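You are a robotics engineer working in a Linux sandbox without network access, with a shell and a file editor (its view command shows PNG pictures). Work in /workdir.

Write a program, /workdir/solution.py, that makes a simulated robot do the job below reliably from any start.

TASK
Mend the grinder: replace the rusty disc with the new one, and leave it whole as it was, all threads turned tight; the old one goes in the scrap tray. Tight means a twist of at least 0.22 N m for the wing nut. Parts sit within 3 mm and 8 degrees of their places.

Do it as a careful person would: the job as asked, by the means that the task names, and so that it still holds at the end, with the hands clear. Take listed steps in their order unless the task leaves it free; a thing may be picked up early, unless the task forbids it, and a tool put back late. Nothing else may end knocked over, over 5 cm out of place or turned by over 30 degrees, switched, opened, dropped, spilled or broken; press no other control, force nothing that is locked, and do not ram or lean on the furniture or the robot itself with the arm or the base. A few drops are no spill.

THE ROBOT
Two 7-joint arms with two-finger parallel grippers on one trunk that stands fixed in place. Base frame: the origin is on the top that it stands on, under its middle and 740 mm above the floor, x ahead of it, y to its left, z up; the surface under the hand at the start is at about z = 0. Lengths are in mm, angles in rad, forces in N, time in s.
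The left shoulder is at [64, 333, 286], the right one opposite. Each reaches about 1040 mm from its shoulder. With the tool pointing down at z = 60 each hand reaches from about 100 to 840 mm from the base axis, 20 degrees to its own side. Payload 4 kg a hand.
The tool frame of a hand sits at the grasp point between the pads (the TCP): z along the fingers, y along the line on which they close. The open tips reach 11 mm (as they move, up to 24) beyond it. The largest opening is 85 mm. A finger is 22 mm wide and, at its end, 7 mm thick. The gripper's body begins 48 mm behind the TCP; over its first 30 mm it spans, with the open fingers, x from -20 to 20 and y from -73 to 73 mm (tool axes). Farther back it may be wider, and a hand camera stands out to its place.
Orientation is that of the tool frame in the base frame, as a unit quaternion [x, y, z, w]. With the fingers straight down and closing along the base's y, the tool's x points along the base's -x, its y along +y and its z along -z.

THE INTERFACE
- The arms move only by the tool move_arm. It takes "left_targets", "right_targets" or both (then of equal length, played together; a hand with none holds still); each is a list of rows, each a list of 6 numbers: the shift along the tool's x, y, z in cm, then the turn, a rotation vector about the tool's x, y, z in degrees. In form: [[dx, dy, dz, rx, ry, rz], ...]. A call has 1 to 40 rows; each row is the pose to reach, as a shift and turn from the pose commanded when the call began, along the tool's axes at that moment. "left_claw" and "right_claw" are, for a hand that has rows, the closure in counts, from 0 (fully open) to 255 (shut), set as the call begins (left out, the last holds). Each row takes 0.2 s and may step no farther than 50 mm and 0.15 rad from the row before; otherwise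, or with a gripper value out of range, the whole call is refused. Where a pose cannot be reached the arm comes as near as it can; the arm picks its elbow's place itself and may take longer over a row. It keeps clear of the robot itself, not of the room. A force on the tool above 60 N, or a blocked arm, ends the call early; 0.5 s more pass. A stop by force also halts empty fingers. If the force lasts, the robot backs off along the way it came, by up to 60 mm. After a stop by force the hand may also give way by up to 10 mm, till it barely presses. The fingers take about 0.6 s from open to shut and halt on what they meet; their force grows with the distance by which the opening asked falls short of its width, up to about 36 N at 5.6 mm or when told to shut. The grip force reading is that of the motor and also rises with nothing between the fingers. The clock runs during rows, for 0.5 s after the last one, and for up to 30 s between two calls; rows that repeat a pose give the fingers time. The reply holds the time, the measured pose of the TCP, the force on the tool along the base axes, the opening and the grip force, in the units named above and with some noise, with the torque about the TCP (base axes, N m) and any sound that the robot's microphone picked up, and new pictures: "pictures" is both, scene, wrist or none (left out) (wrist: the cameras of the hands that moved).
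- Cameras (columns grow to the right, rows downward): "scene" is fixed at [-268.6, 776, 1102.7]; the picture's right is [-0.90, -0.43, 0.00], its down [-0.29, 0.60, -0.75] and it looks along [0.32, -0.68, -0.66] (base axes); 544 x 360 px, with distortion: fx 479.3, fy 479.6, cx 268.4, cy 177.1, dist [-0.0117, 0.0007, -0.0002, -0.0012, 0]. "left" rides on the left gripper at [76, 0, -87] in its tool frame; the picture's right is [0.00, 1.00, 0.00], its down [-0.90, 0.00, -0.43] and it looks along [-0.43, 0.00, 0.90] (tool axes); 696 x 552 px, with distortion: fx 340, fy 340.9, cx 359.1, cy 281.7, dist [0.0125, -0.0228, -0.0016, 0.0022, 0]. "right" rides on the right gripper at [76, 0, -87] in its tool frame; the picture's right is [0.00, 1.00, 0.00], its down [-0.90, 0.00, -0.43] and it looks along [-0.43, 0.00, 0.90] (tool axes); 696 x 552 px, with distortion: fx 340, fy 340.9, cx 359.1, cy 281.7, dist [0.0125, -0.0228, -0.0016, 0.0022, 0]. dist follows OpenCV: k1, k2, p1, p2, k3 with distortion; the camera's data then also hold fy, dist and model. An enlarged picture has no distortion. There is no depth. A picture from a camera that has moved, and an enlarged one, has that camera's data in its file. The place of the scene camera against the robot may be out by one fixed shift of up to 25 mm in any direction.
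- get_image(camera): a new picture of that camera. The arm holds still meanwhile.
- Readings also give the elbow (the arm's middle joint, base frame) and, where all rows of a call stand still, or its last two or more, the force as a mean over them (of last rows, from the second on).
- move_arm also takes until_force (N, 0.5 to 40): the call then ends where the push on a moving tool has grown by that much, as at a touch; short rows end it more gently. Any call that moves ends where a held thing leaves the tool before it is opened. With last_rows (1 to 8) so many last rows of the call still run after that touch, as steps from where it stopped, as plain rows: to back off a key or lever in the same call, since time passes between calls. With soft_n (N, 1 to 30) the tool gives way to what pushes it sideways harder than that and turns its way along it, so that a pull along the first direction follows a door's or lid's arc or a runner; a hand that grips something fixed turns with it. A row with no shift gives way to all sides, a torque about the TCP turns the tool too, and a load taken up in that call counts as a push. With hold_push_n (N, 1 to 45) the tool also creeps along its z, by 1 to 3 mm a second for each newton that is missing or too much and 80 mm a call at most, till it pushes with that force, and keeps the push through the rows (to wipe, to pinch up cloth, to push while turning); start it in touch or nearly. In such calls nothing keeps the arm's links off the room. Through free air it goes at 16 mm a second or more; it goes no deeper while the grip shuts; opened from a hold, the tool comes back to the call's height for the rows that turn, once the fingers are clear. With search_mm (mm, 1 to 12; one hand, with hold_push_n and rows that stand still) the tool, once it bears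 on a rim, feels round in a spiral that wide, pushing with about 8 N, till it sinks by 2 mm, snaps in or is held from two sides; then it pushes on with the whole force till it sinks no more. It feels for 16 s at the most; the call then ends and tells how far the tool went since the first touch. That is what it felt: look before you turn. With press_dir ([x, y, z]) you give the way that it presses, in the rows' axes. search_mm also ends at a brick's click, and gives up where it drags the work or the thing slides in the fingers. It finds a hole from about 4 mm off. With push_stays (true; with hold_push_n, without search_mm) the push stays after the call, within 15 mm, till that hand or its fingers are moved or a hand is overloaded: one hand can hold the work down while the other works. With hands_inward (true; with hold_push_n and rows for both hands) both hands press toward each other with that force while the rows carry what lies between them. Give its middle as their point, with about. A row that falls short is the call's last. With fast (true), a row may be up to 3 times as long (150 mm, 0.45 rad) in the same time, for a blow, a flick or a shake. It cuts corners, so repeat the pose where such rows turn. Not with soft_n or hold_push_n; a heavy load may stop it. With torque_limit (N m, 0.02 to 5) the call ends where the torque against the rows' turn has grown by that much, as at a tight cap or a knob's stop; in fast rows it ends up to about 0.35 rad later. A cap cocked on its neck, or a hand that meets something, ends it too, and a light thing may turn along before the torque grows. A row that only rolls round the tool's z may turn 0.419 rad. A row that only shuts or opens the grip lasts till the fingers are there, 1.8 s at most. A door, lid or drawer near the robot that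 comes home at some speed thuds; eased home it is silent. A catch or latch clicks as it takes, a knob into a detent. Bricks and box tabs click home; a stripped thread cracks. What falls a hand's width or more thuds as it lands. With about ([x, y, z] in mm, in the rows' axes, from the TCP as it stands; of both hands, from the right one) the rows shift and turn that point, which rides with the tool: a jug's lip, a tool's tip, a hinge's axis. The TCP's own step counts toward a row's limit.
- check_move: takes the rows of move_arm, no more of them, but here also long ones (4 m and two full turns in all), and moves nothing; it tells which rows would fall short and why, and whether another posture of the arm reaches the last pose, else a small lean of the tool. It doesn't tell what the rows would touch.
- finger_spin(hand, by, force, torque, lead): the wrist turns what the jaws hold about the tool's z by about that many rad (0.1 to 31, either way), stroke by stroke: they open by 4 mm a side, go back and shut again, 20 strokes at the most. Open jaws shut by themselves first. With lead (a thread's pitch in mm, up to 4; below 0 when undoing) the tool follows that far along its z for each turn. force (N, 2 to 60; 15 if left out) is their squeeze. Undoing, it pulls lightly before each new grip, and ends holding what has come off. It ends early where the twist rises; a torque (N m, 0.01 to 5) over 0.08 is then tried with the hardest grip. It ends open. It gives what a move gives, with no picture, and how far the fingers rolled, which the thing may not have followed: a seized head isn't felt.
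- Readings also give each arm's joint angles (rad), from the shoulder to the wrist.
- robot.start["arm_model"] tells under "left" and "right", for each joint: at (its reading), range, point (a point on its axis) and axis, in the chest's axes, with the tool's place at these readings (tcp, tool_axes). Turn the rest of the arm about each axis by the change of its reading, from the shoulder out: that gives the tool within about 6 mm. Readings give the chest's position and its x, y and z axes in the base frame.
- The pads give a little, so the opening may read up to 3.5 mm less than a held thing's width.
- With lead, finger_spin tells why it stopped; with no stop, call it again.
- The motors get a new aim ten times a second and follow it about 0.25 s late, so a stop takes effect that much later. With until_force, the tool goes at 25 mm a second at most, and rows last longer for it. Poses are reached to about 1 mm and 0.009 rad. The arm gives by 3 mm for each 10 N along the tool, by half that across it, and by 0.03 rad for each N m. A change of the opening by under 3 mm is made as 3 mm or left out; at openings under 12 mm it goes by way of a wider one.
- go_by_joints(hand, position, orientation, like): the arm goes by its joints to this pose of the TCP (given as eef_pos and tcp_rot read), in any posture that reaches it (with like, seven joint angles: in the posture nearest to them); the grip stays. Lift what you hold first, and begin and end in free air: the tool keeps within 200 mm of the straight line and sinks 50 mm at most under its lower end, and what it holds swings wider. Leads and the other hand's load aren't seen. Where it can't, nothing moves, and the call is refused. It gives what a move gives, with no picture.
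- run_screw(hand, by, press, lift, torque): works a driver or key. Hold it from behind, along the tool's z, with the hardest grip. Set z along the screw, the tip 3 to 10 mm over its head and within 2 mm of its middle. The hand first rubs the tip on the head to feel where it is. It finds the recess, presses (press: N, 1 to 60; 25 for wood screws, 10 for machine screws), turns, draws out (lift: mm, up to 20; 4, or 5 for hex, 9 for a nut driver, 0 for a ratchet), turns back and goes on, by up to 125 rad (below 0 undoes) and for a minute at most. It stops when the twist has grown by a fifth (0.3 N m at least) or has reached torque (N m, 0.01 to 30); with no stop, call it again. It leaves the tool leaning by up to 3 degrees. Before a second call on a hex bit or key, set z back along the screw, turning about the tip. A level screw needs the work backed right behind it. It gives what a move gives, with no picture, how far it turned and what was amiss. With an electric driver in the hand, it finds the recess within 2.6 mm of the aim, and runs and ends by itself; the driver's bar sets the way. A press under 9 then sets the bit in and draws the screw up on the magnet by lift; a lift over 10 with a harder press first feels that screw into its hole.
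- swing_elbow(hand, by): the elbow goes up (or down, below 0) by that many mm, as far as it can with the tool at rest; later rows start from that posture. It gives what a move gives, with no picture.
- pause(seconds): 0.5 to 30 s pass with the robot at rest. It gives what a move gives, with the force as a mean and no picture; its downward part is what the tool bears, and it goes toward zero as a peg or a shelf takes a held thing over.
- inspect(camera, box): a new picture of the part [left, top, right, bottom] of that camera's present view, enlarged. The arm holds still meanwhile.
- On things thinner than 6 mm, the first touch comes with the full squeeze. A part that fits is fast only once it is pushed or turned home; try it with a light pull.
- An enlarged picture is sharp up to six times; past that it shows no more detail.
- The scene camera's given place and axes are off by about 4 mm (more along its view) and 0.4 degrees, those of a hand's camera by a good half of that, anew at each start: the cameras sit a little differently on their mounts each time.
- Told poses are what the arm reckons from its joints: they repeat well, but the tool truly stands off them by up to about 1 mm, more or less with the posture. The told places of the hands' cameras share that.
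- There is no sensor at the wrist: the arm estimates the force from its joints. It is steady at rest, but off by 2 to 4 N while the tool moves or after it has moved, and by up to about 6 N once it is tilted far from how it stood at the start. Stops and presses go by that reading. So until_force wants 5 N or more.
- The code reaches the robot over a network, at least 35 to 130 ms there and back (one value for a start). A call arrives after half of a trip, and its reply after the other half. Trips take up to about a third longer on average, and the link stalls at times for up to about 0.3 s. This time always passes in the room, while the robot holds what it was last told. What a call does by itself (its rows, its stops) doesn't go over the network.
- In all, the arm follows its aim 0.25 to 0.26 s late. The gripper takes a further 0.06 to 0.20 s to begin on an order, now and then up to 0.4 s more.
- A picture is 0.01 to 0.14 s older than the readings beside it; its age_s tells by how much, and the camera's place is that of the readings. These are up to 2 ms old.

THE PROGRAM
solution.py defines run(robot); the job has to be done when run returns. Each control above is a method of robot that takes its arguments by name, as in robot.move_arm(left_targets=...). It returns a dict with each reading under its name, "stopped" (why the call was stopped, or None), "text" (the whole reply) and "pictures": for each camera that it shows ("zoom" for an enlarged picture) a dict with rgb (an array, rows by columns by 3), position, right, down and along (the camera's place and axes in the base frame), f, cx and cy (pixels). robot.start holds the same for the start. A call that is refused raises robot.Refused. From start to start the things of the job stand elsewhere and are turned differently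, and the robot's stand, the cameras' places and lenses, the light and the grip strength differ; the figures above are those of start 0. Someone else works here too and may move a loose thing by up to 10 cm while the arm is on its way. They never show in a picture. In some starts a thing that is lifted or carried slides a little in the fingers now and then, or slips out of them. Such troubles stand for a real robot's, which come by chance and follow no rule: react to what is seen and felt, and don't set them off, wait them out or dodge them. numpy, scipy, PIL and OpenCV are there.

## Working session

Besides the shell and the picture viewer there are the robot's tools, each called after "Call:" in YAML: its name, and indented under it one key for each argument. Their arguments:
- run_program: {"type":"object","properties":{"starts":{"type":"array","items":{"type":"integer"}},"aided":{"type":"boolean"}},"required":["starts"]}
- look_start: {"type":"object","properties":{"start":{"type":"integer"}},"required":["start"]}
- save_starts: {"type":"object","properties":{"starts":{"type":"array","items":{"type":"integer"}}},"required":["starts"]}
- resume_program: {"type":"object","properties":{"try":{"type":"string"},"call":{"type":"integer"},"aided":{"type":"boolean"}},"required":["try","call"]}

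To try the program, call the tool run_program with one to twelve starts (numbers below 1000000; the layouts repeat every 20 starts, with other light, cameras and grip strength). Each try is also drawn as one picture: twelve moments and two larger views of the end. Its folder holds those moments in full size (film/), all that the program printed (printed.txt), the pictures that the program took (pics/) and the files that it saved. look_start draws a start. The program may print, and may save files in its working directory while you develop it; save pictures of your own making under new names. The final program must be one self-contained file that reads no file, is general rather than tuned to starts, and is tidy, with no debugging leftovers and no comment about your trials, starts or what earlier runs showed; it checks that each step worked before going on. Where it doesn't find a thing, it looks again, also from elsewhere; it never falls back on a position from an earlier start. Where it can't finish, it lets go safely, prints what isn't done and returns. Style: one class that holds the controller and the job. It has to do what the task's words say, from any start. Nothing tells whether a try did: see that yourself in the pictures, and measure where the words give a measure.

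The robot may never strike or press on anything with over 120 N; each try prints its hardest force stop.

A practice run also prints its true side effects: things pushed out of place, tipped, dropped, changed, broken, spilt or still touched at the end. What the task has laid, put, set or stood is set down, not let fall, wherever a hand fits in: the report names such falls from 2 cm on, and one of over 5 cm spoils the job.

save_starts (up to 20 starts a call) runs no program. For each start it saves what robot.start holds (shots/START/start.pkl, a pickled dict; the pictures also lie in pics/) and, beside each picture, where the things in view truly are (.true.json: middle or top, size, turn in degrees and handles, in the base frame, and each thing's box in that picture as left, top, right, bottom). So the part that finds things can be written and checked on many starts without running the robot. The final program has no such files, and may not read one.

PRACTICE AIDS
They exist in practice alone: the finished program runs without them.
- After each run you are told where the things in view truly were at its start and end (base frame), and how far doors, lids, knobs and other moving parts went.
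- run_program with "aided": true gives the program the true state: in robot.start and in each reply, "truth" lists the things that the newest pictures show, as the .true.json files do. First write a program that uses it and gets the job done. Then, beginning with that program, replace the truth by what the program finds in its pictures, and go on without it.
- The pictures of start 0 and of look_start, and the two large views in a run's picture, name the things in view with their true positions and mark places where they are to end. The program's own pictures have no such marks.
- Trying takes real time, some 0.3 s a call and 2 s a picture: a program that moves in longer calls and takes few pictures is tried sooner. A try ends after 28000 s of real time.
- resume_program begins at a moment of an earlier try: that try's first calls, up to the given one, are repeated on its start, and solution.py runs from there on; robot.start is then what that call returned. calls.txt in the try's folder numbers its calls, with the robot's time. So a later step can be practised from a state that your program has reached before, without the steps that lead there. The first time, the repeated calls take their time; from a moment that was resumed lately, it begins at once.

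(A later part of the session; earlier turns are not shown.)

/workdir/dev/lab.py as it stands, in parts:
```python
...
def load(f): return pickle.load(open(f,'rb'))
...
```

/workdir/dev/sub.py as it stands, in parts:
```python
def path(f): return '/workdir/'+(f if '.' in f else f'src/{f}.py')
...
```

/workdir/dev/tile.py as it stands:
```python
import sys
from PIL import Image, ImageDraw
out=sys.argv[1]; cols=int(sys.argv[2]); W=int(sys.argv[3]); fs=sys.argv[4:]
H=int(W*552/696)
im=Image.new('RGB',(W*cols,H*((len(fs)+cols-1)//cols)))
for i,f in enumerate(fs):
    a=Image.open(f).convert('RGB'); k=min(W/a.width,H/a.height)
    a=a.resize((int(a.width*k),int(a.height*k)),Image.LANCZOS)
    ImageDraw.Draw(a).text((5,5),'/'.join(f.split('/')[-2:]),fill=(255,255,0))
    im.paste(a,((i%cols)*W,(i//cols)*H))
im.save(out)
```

View /tmp/t.png

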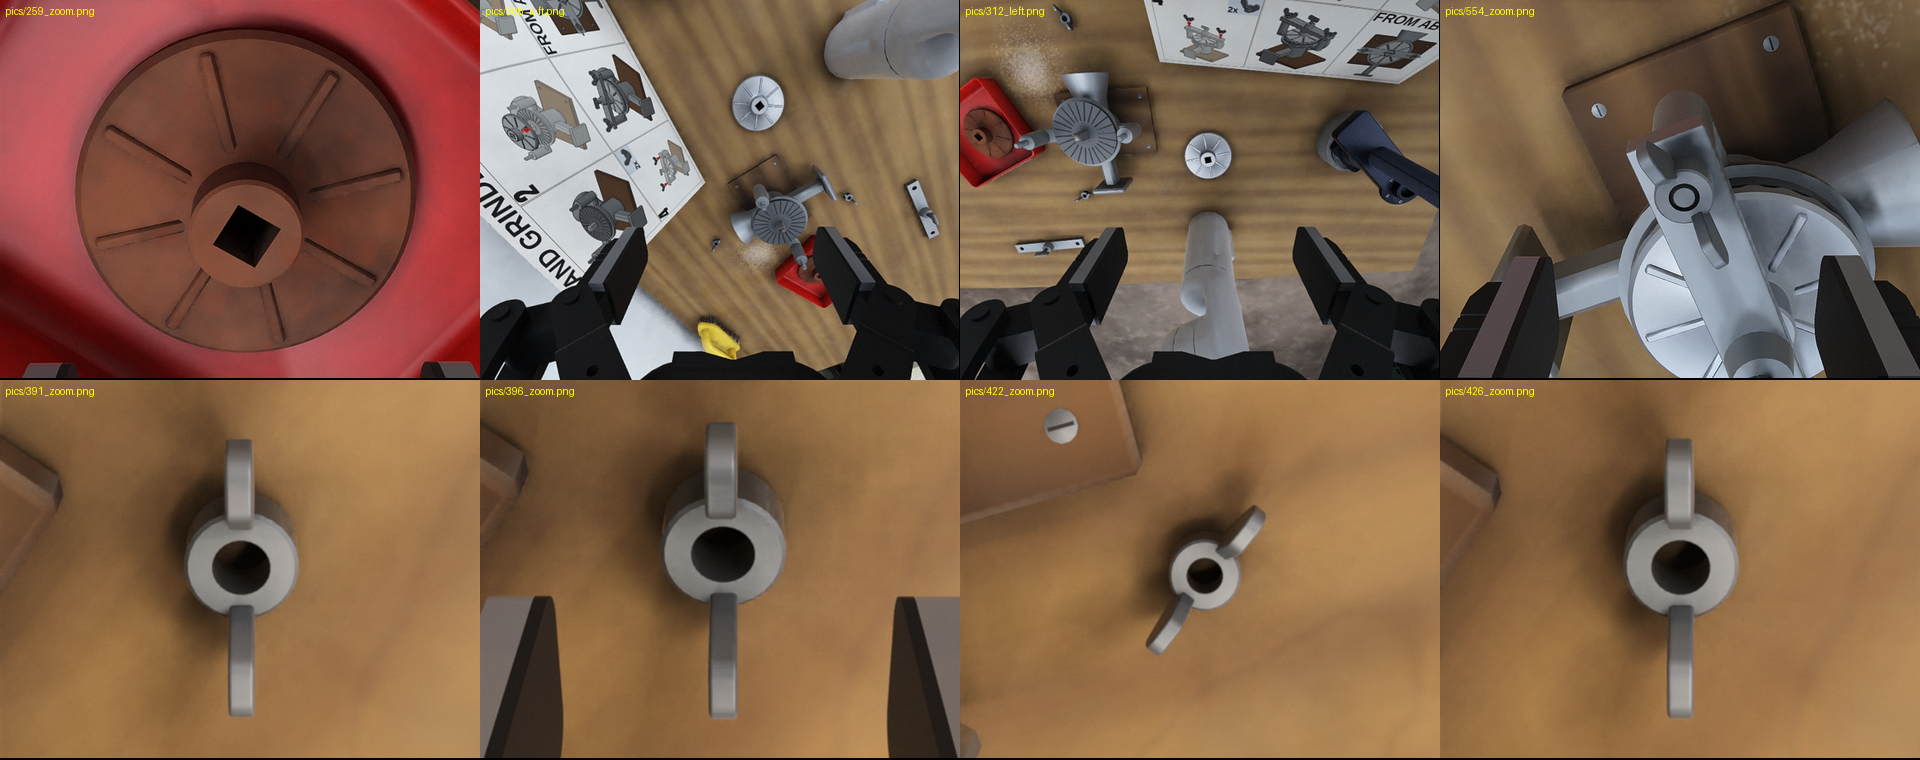

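View /tmp/ends.png

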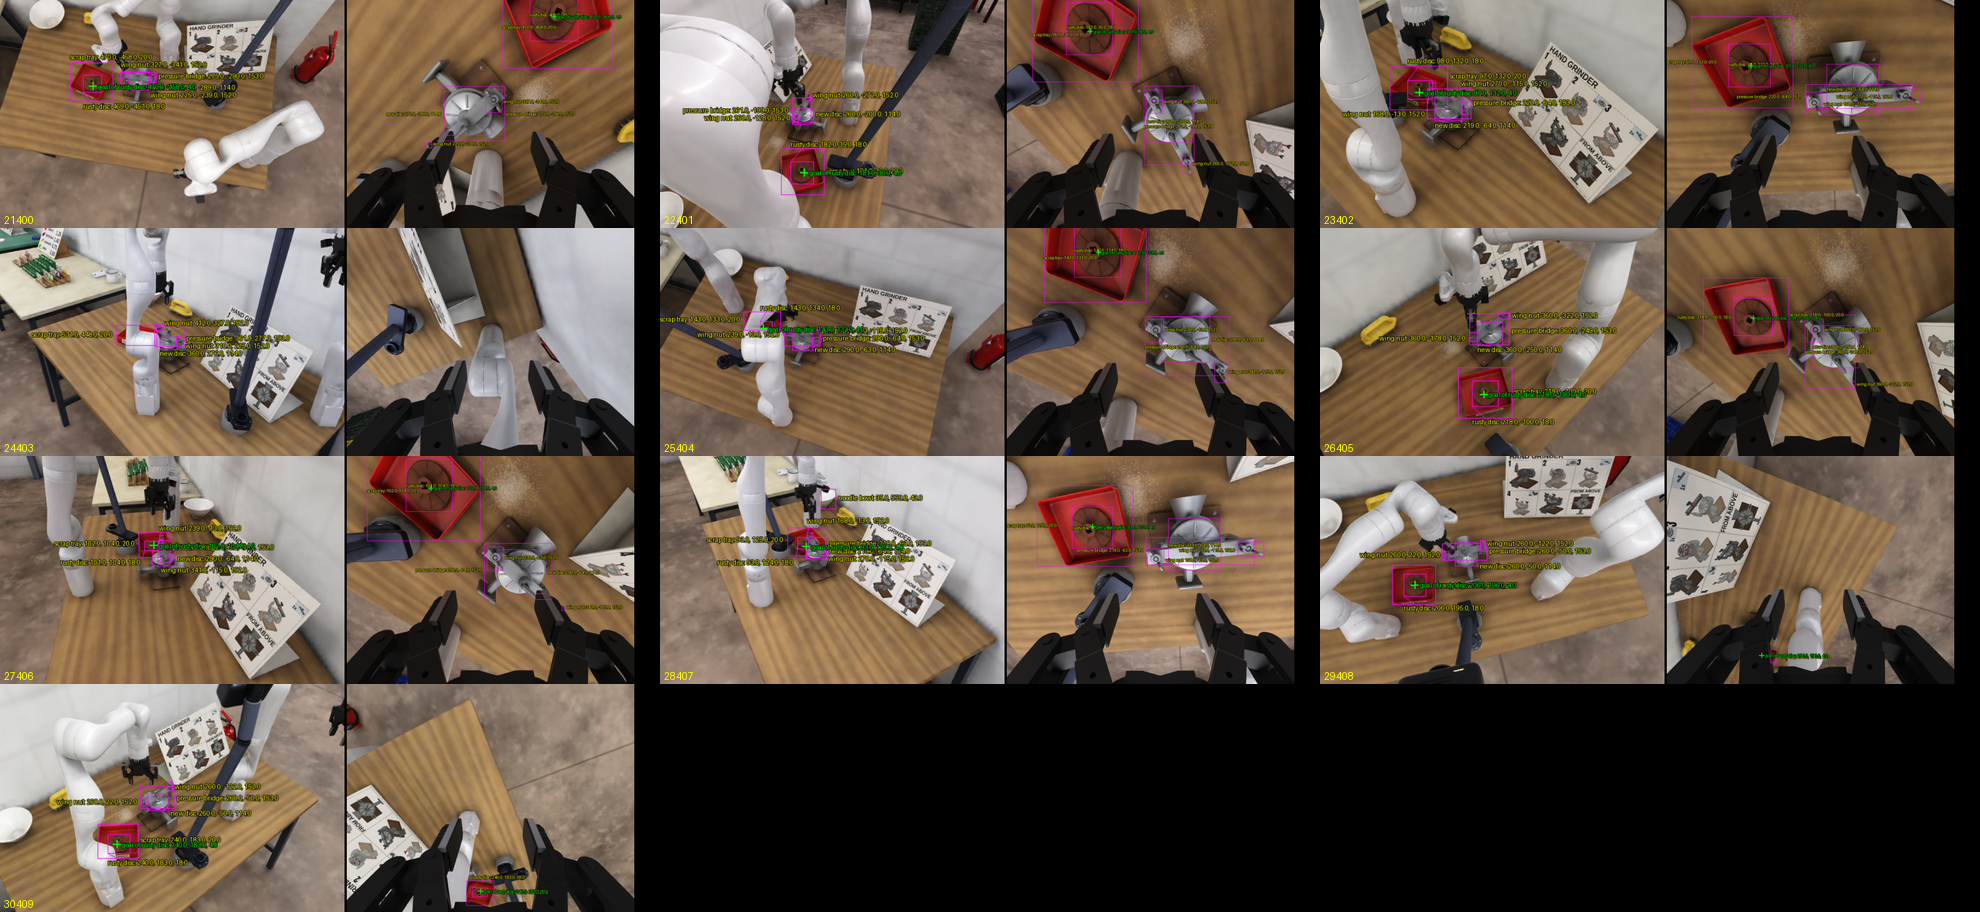

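```bash
cd /workdir && python - <<'EOF'
import glob,json,os,numpy as np,subprocess
fs=[]
for run in ('037_start13312','038_start23402','038_start26405','038_start27406','038_start28407'):
    L=[]
    for f in sorted(glob.glob(f'/workdir/runs/{run}/pics/*.json')):
        d=json.load(open(f)); n=os.path.basename(f)[:-5]
        if int(n[:3])>25:
            p=np.array(d['position']); a=np.array(d['along']); q=p-a*p[2]/a[2]
            L.append((n,p[2],q,f[:-5]+'.png'))
    st=[i for i in range(2,len(L)) if L[i][1]>335 and L[i-1][1]<335 and L[i+1][1]>335 and L[i+2][1]>335]
    for i in st:
        print(run,' '.join(f"{n}:z{z:.0f}>({q[0]:.0f},{q[1]:.0f})" for n,z,q,_ in L[i-3:i+1]))
        fs+=[L[i-2][3],L[i-1][3]]
subprocess.run(['python','dev/tile.py','/tmp/t.png','6','320',*fs])
EOF
grep -n "" runs/037_start18317/calls.txt | awk -F'[: ]' '$3>640 && $3<740 && $5!="check_move" {printf "%s:%s:%s ", $2,$3,$5}' | cut -c1-1500
```

```text
037_start13312 293_zoom:z308>(291,-154) 297_zoom:z222>(510,-107) 302_zoom:z166>(518,-81) 308_right:z467>(523,67)
038_start23402 297_zoom:z314>(171,-113) 301_zoom:z223>(425,91) 304_zoom:z167>(421,116) 310_right:z468>(366,255)
038_start26405 300_zoom:z290>(186,-153) 301_right:z290>(186,-153) 302_zoom:z290>(186,-153) 305_right:z467>(348,236)
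038_start27406 334_zoom:z349>(227,1) 338_zoom:z199>(282,-238) 340_zoom:z144>(308,-239) 346_right:z468>(325,-95)
038_start28407 213_zoom:z297>(264,-112) 219_zoom:z266>(254,-101) 221_zoom:z296>(263,-112) 229_right:z468>(537,-145)
038_start28407 276_zoom:z216>(90,97) 310_zoom:z209>(242,-301) 315_zoom:z157>(261,-316) 332_right:z467>(366,-188)
317:640.4:move_arm 318:640.6:inspect 319:641.5:move_arm 320:642.4:move_arm 321:643.2:move_arm 322:644.0:move_arm 323:647.9:move_arm 324:648.7:move_arm 325:649.6:move_arm 326:651.0:move_arm 327:651.1:inspect 328:654.9:move_arm 330:658.7:move_arm 331:658.8:inspect 332:659.1:inspect 333:660.0:move_arm 334:660.9:move_arm 335:661.0:inspect 336:662.0:move_arm 337:666.0:move_arm 338:667.5:move_arm 339:668.5:move_arm 340:670.0:move_arm 341:670.2:inspect 344:675.8:move_arm 345:675.9:inspect 346:677.2:move_arm 347:678.1:move_arm 348:678.9:move_arm 349:679.8:move_arm 350:680.0:inspect 351:680.9:move_arm 352:685.0:move_arm 353:686.2:move_arm 354:691.7:move_arm 356:696.3:move_arm 357:696.4:inspect 359:699.2:move_arm 360:699.3:inspect 362:702.0:move_arm 363:702.2:inspect 365:704.9:move_arm 366:705.0:inspect 368:707.8:move_arm 369:707.9:inspect 371:710.6:move_arm 372:710.8:inspect 374:734.4:move_arm 375:734.5:inspect 378:737.7:move_arm 379:737.8:inspect 380:739.1:move_arm 381:739.3:inspect 
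```

View /tmp/t.png

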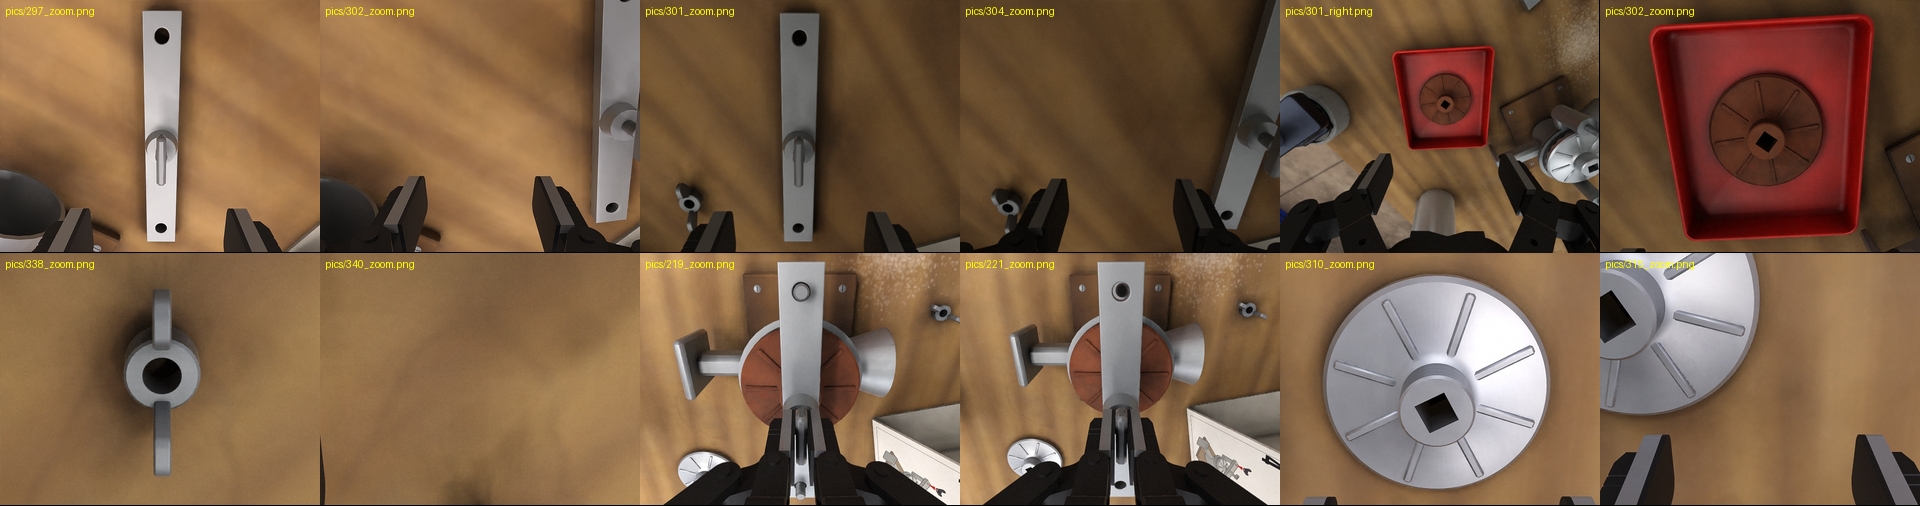

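```bash
cd /workdir && python dev/tile.py /tmp/t.png 4 400 $(ls runs/038_start26405/pics/*.png | awk -F/ '{n=substr($NF,1,3)+0; if(n>280 && n<300) print}' | tail -3) runs/038_start26405/pics/305_right.png; tail -25 solution.py; grep -c "truth" solution.py
```

```text
        with contextlib.suppress(RuntimeError, self.robot.Refused):
            self.free_hand()
        return False

    def hopeless(self):
        """Whether the last mishaps were all the same one."""
        return self.troubles[-PATIENCE:] == self.troubles[-1:] * PATIENCE != []

    def run(self):
        left = ["find the things, and so the whole job"]
        try:
            if self.attempt(self.survey) or self.attempt(self.survey):
                for _ in range(MOST_STEPS):
                    left = [f"{words} the {part['name']}" for words, _, part in self.work_left()]
                    if not left or self.hopeless():
                        break
                    self.attempt(*self.next_step())
        except LookupError as trouble:
            print(f"Trouble: {trouble}.")
        self.let_go()
        print(f"Not done: {'; '.join(left)}." if left else "The grinder is mended.")


def run(robot):
    GrinderMender(robot).run()
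0
```

View /tmp/t.png

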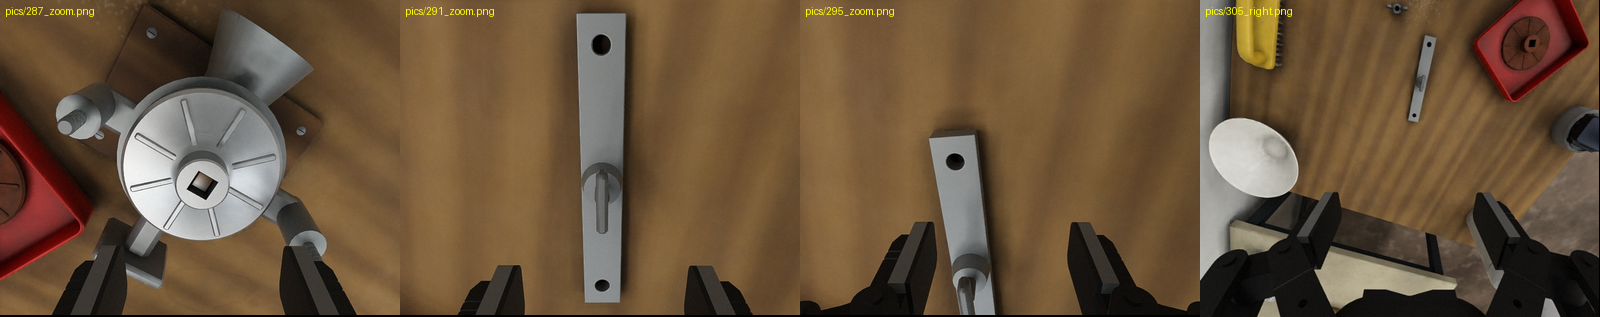

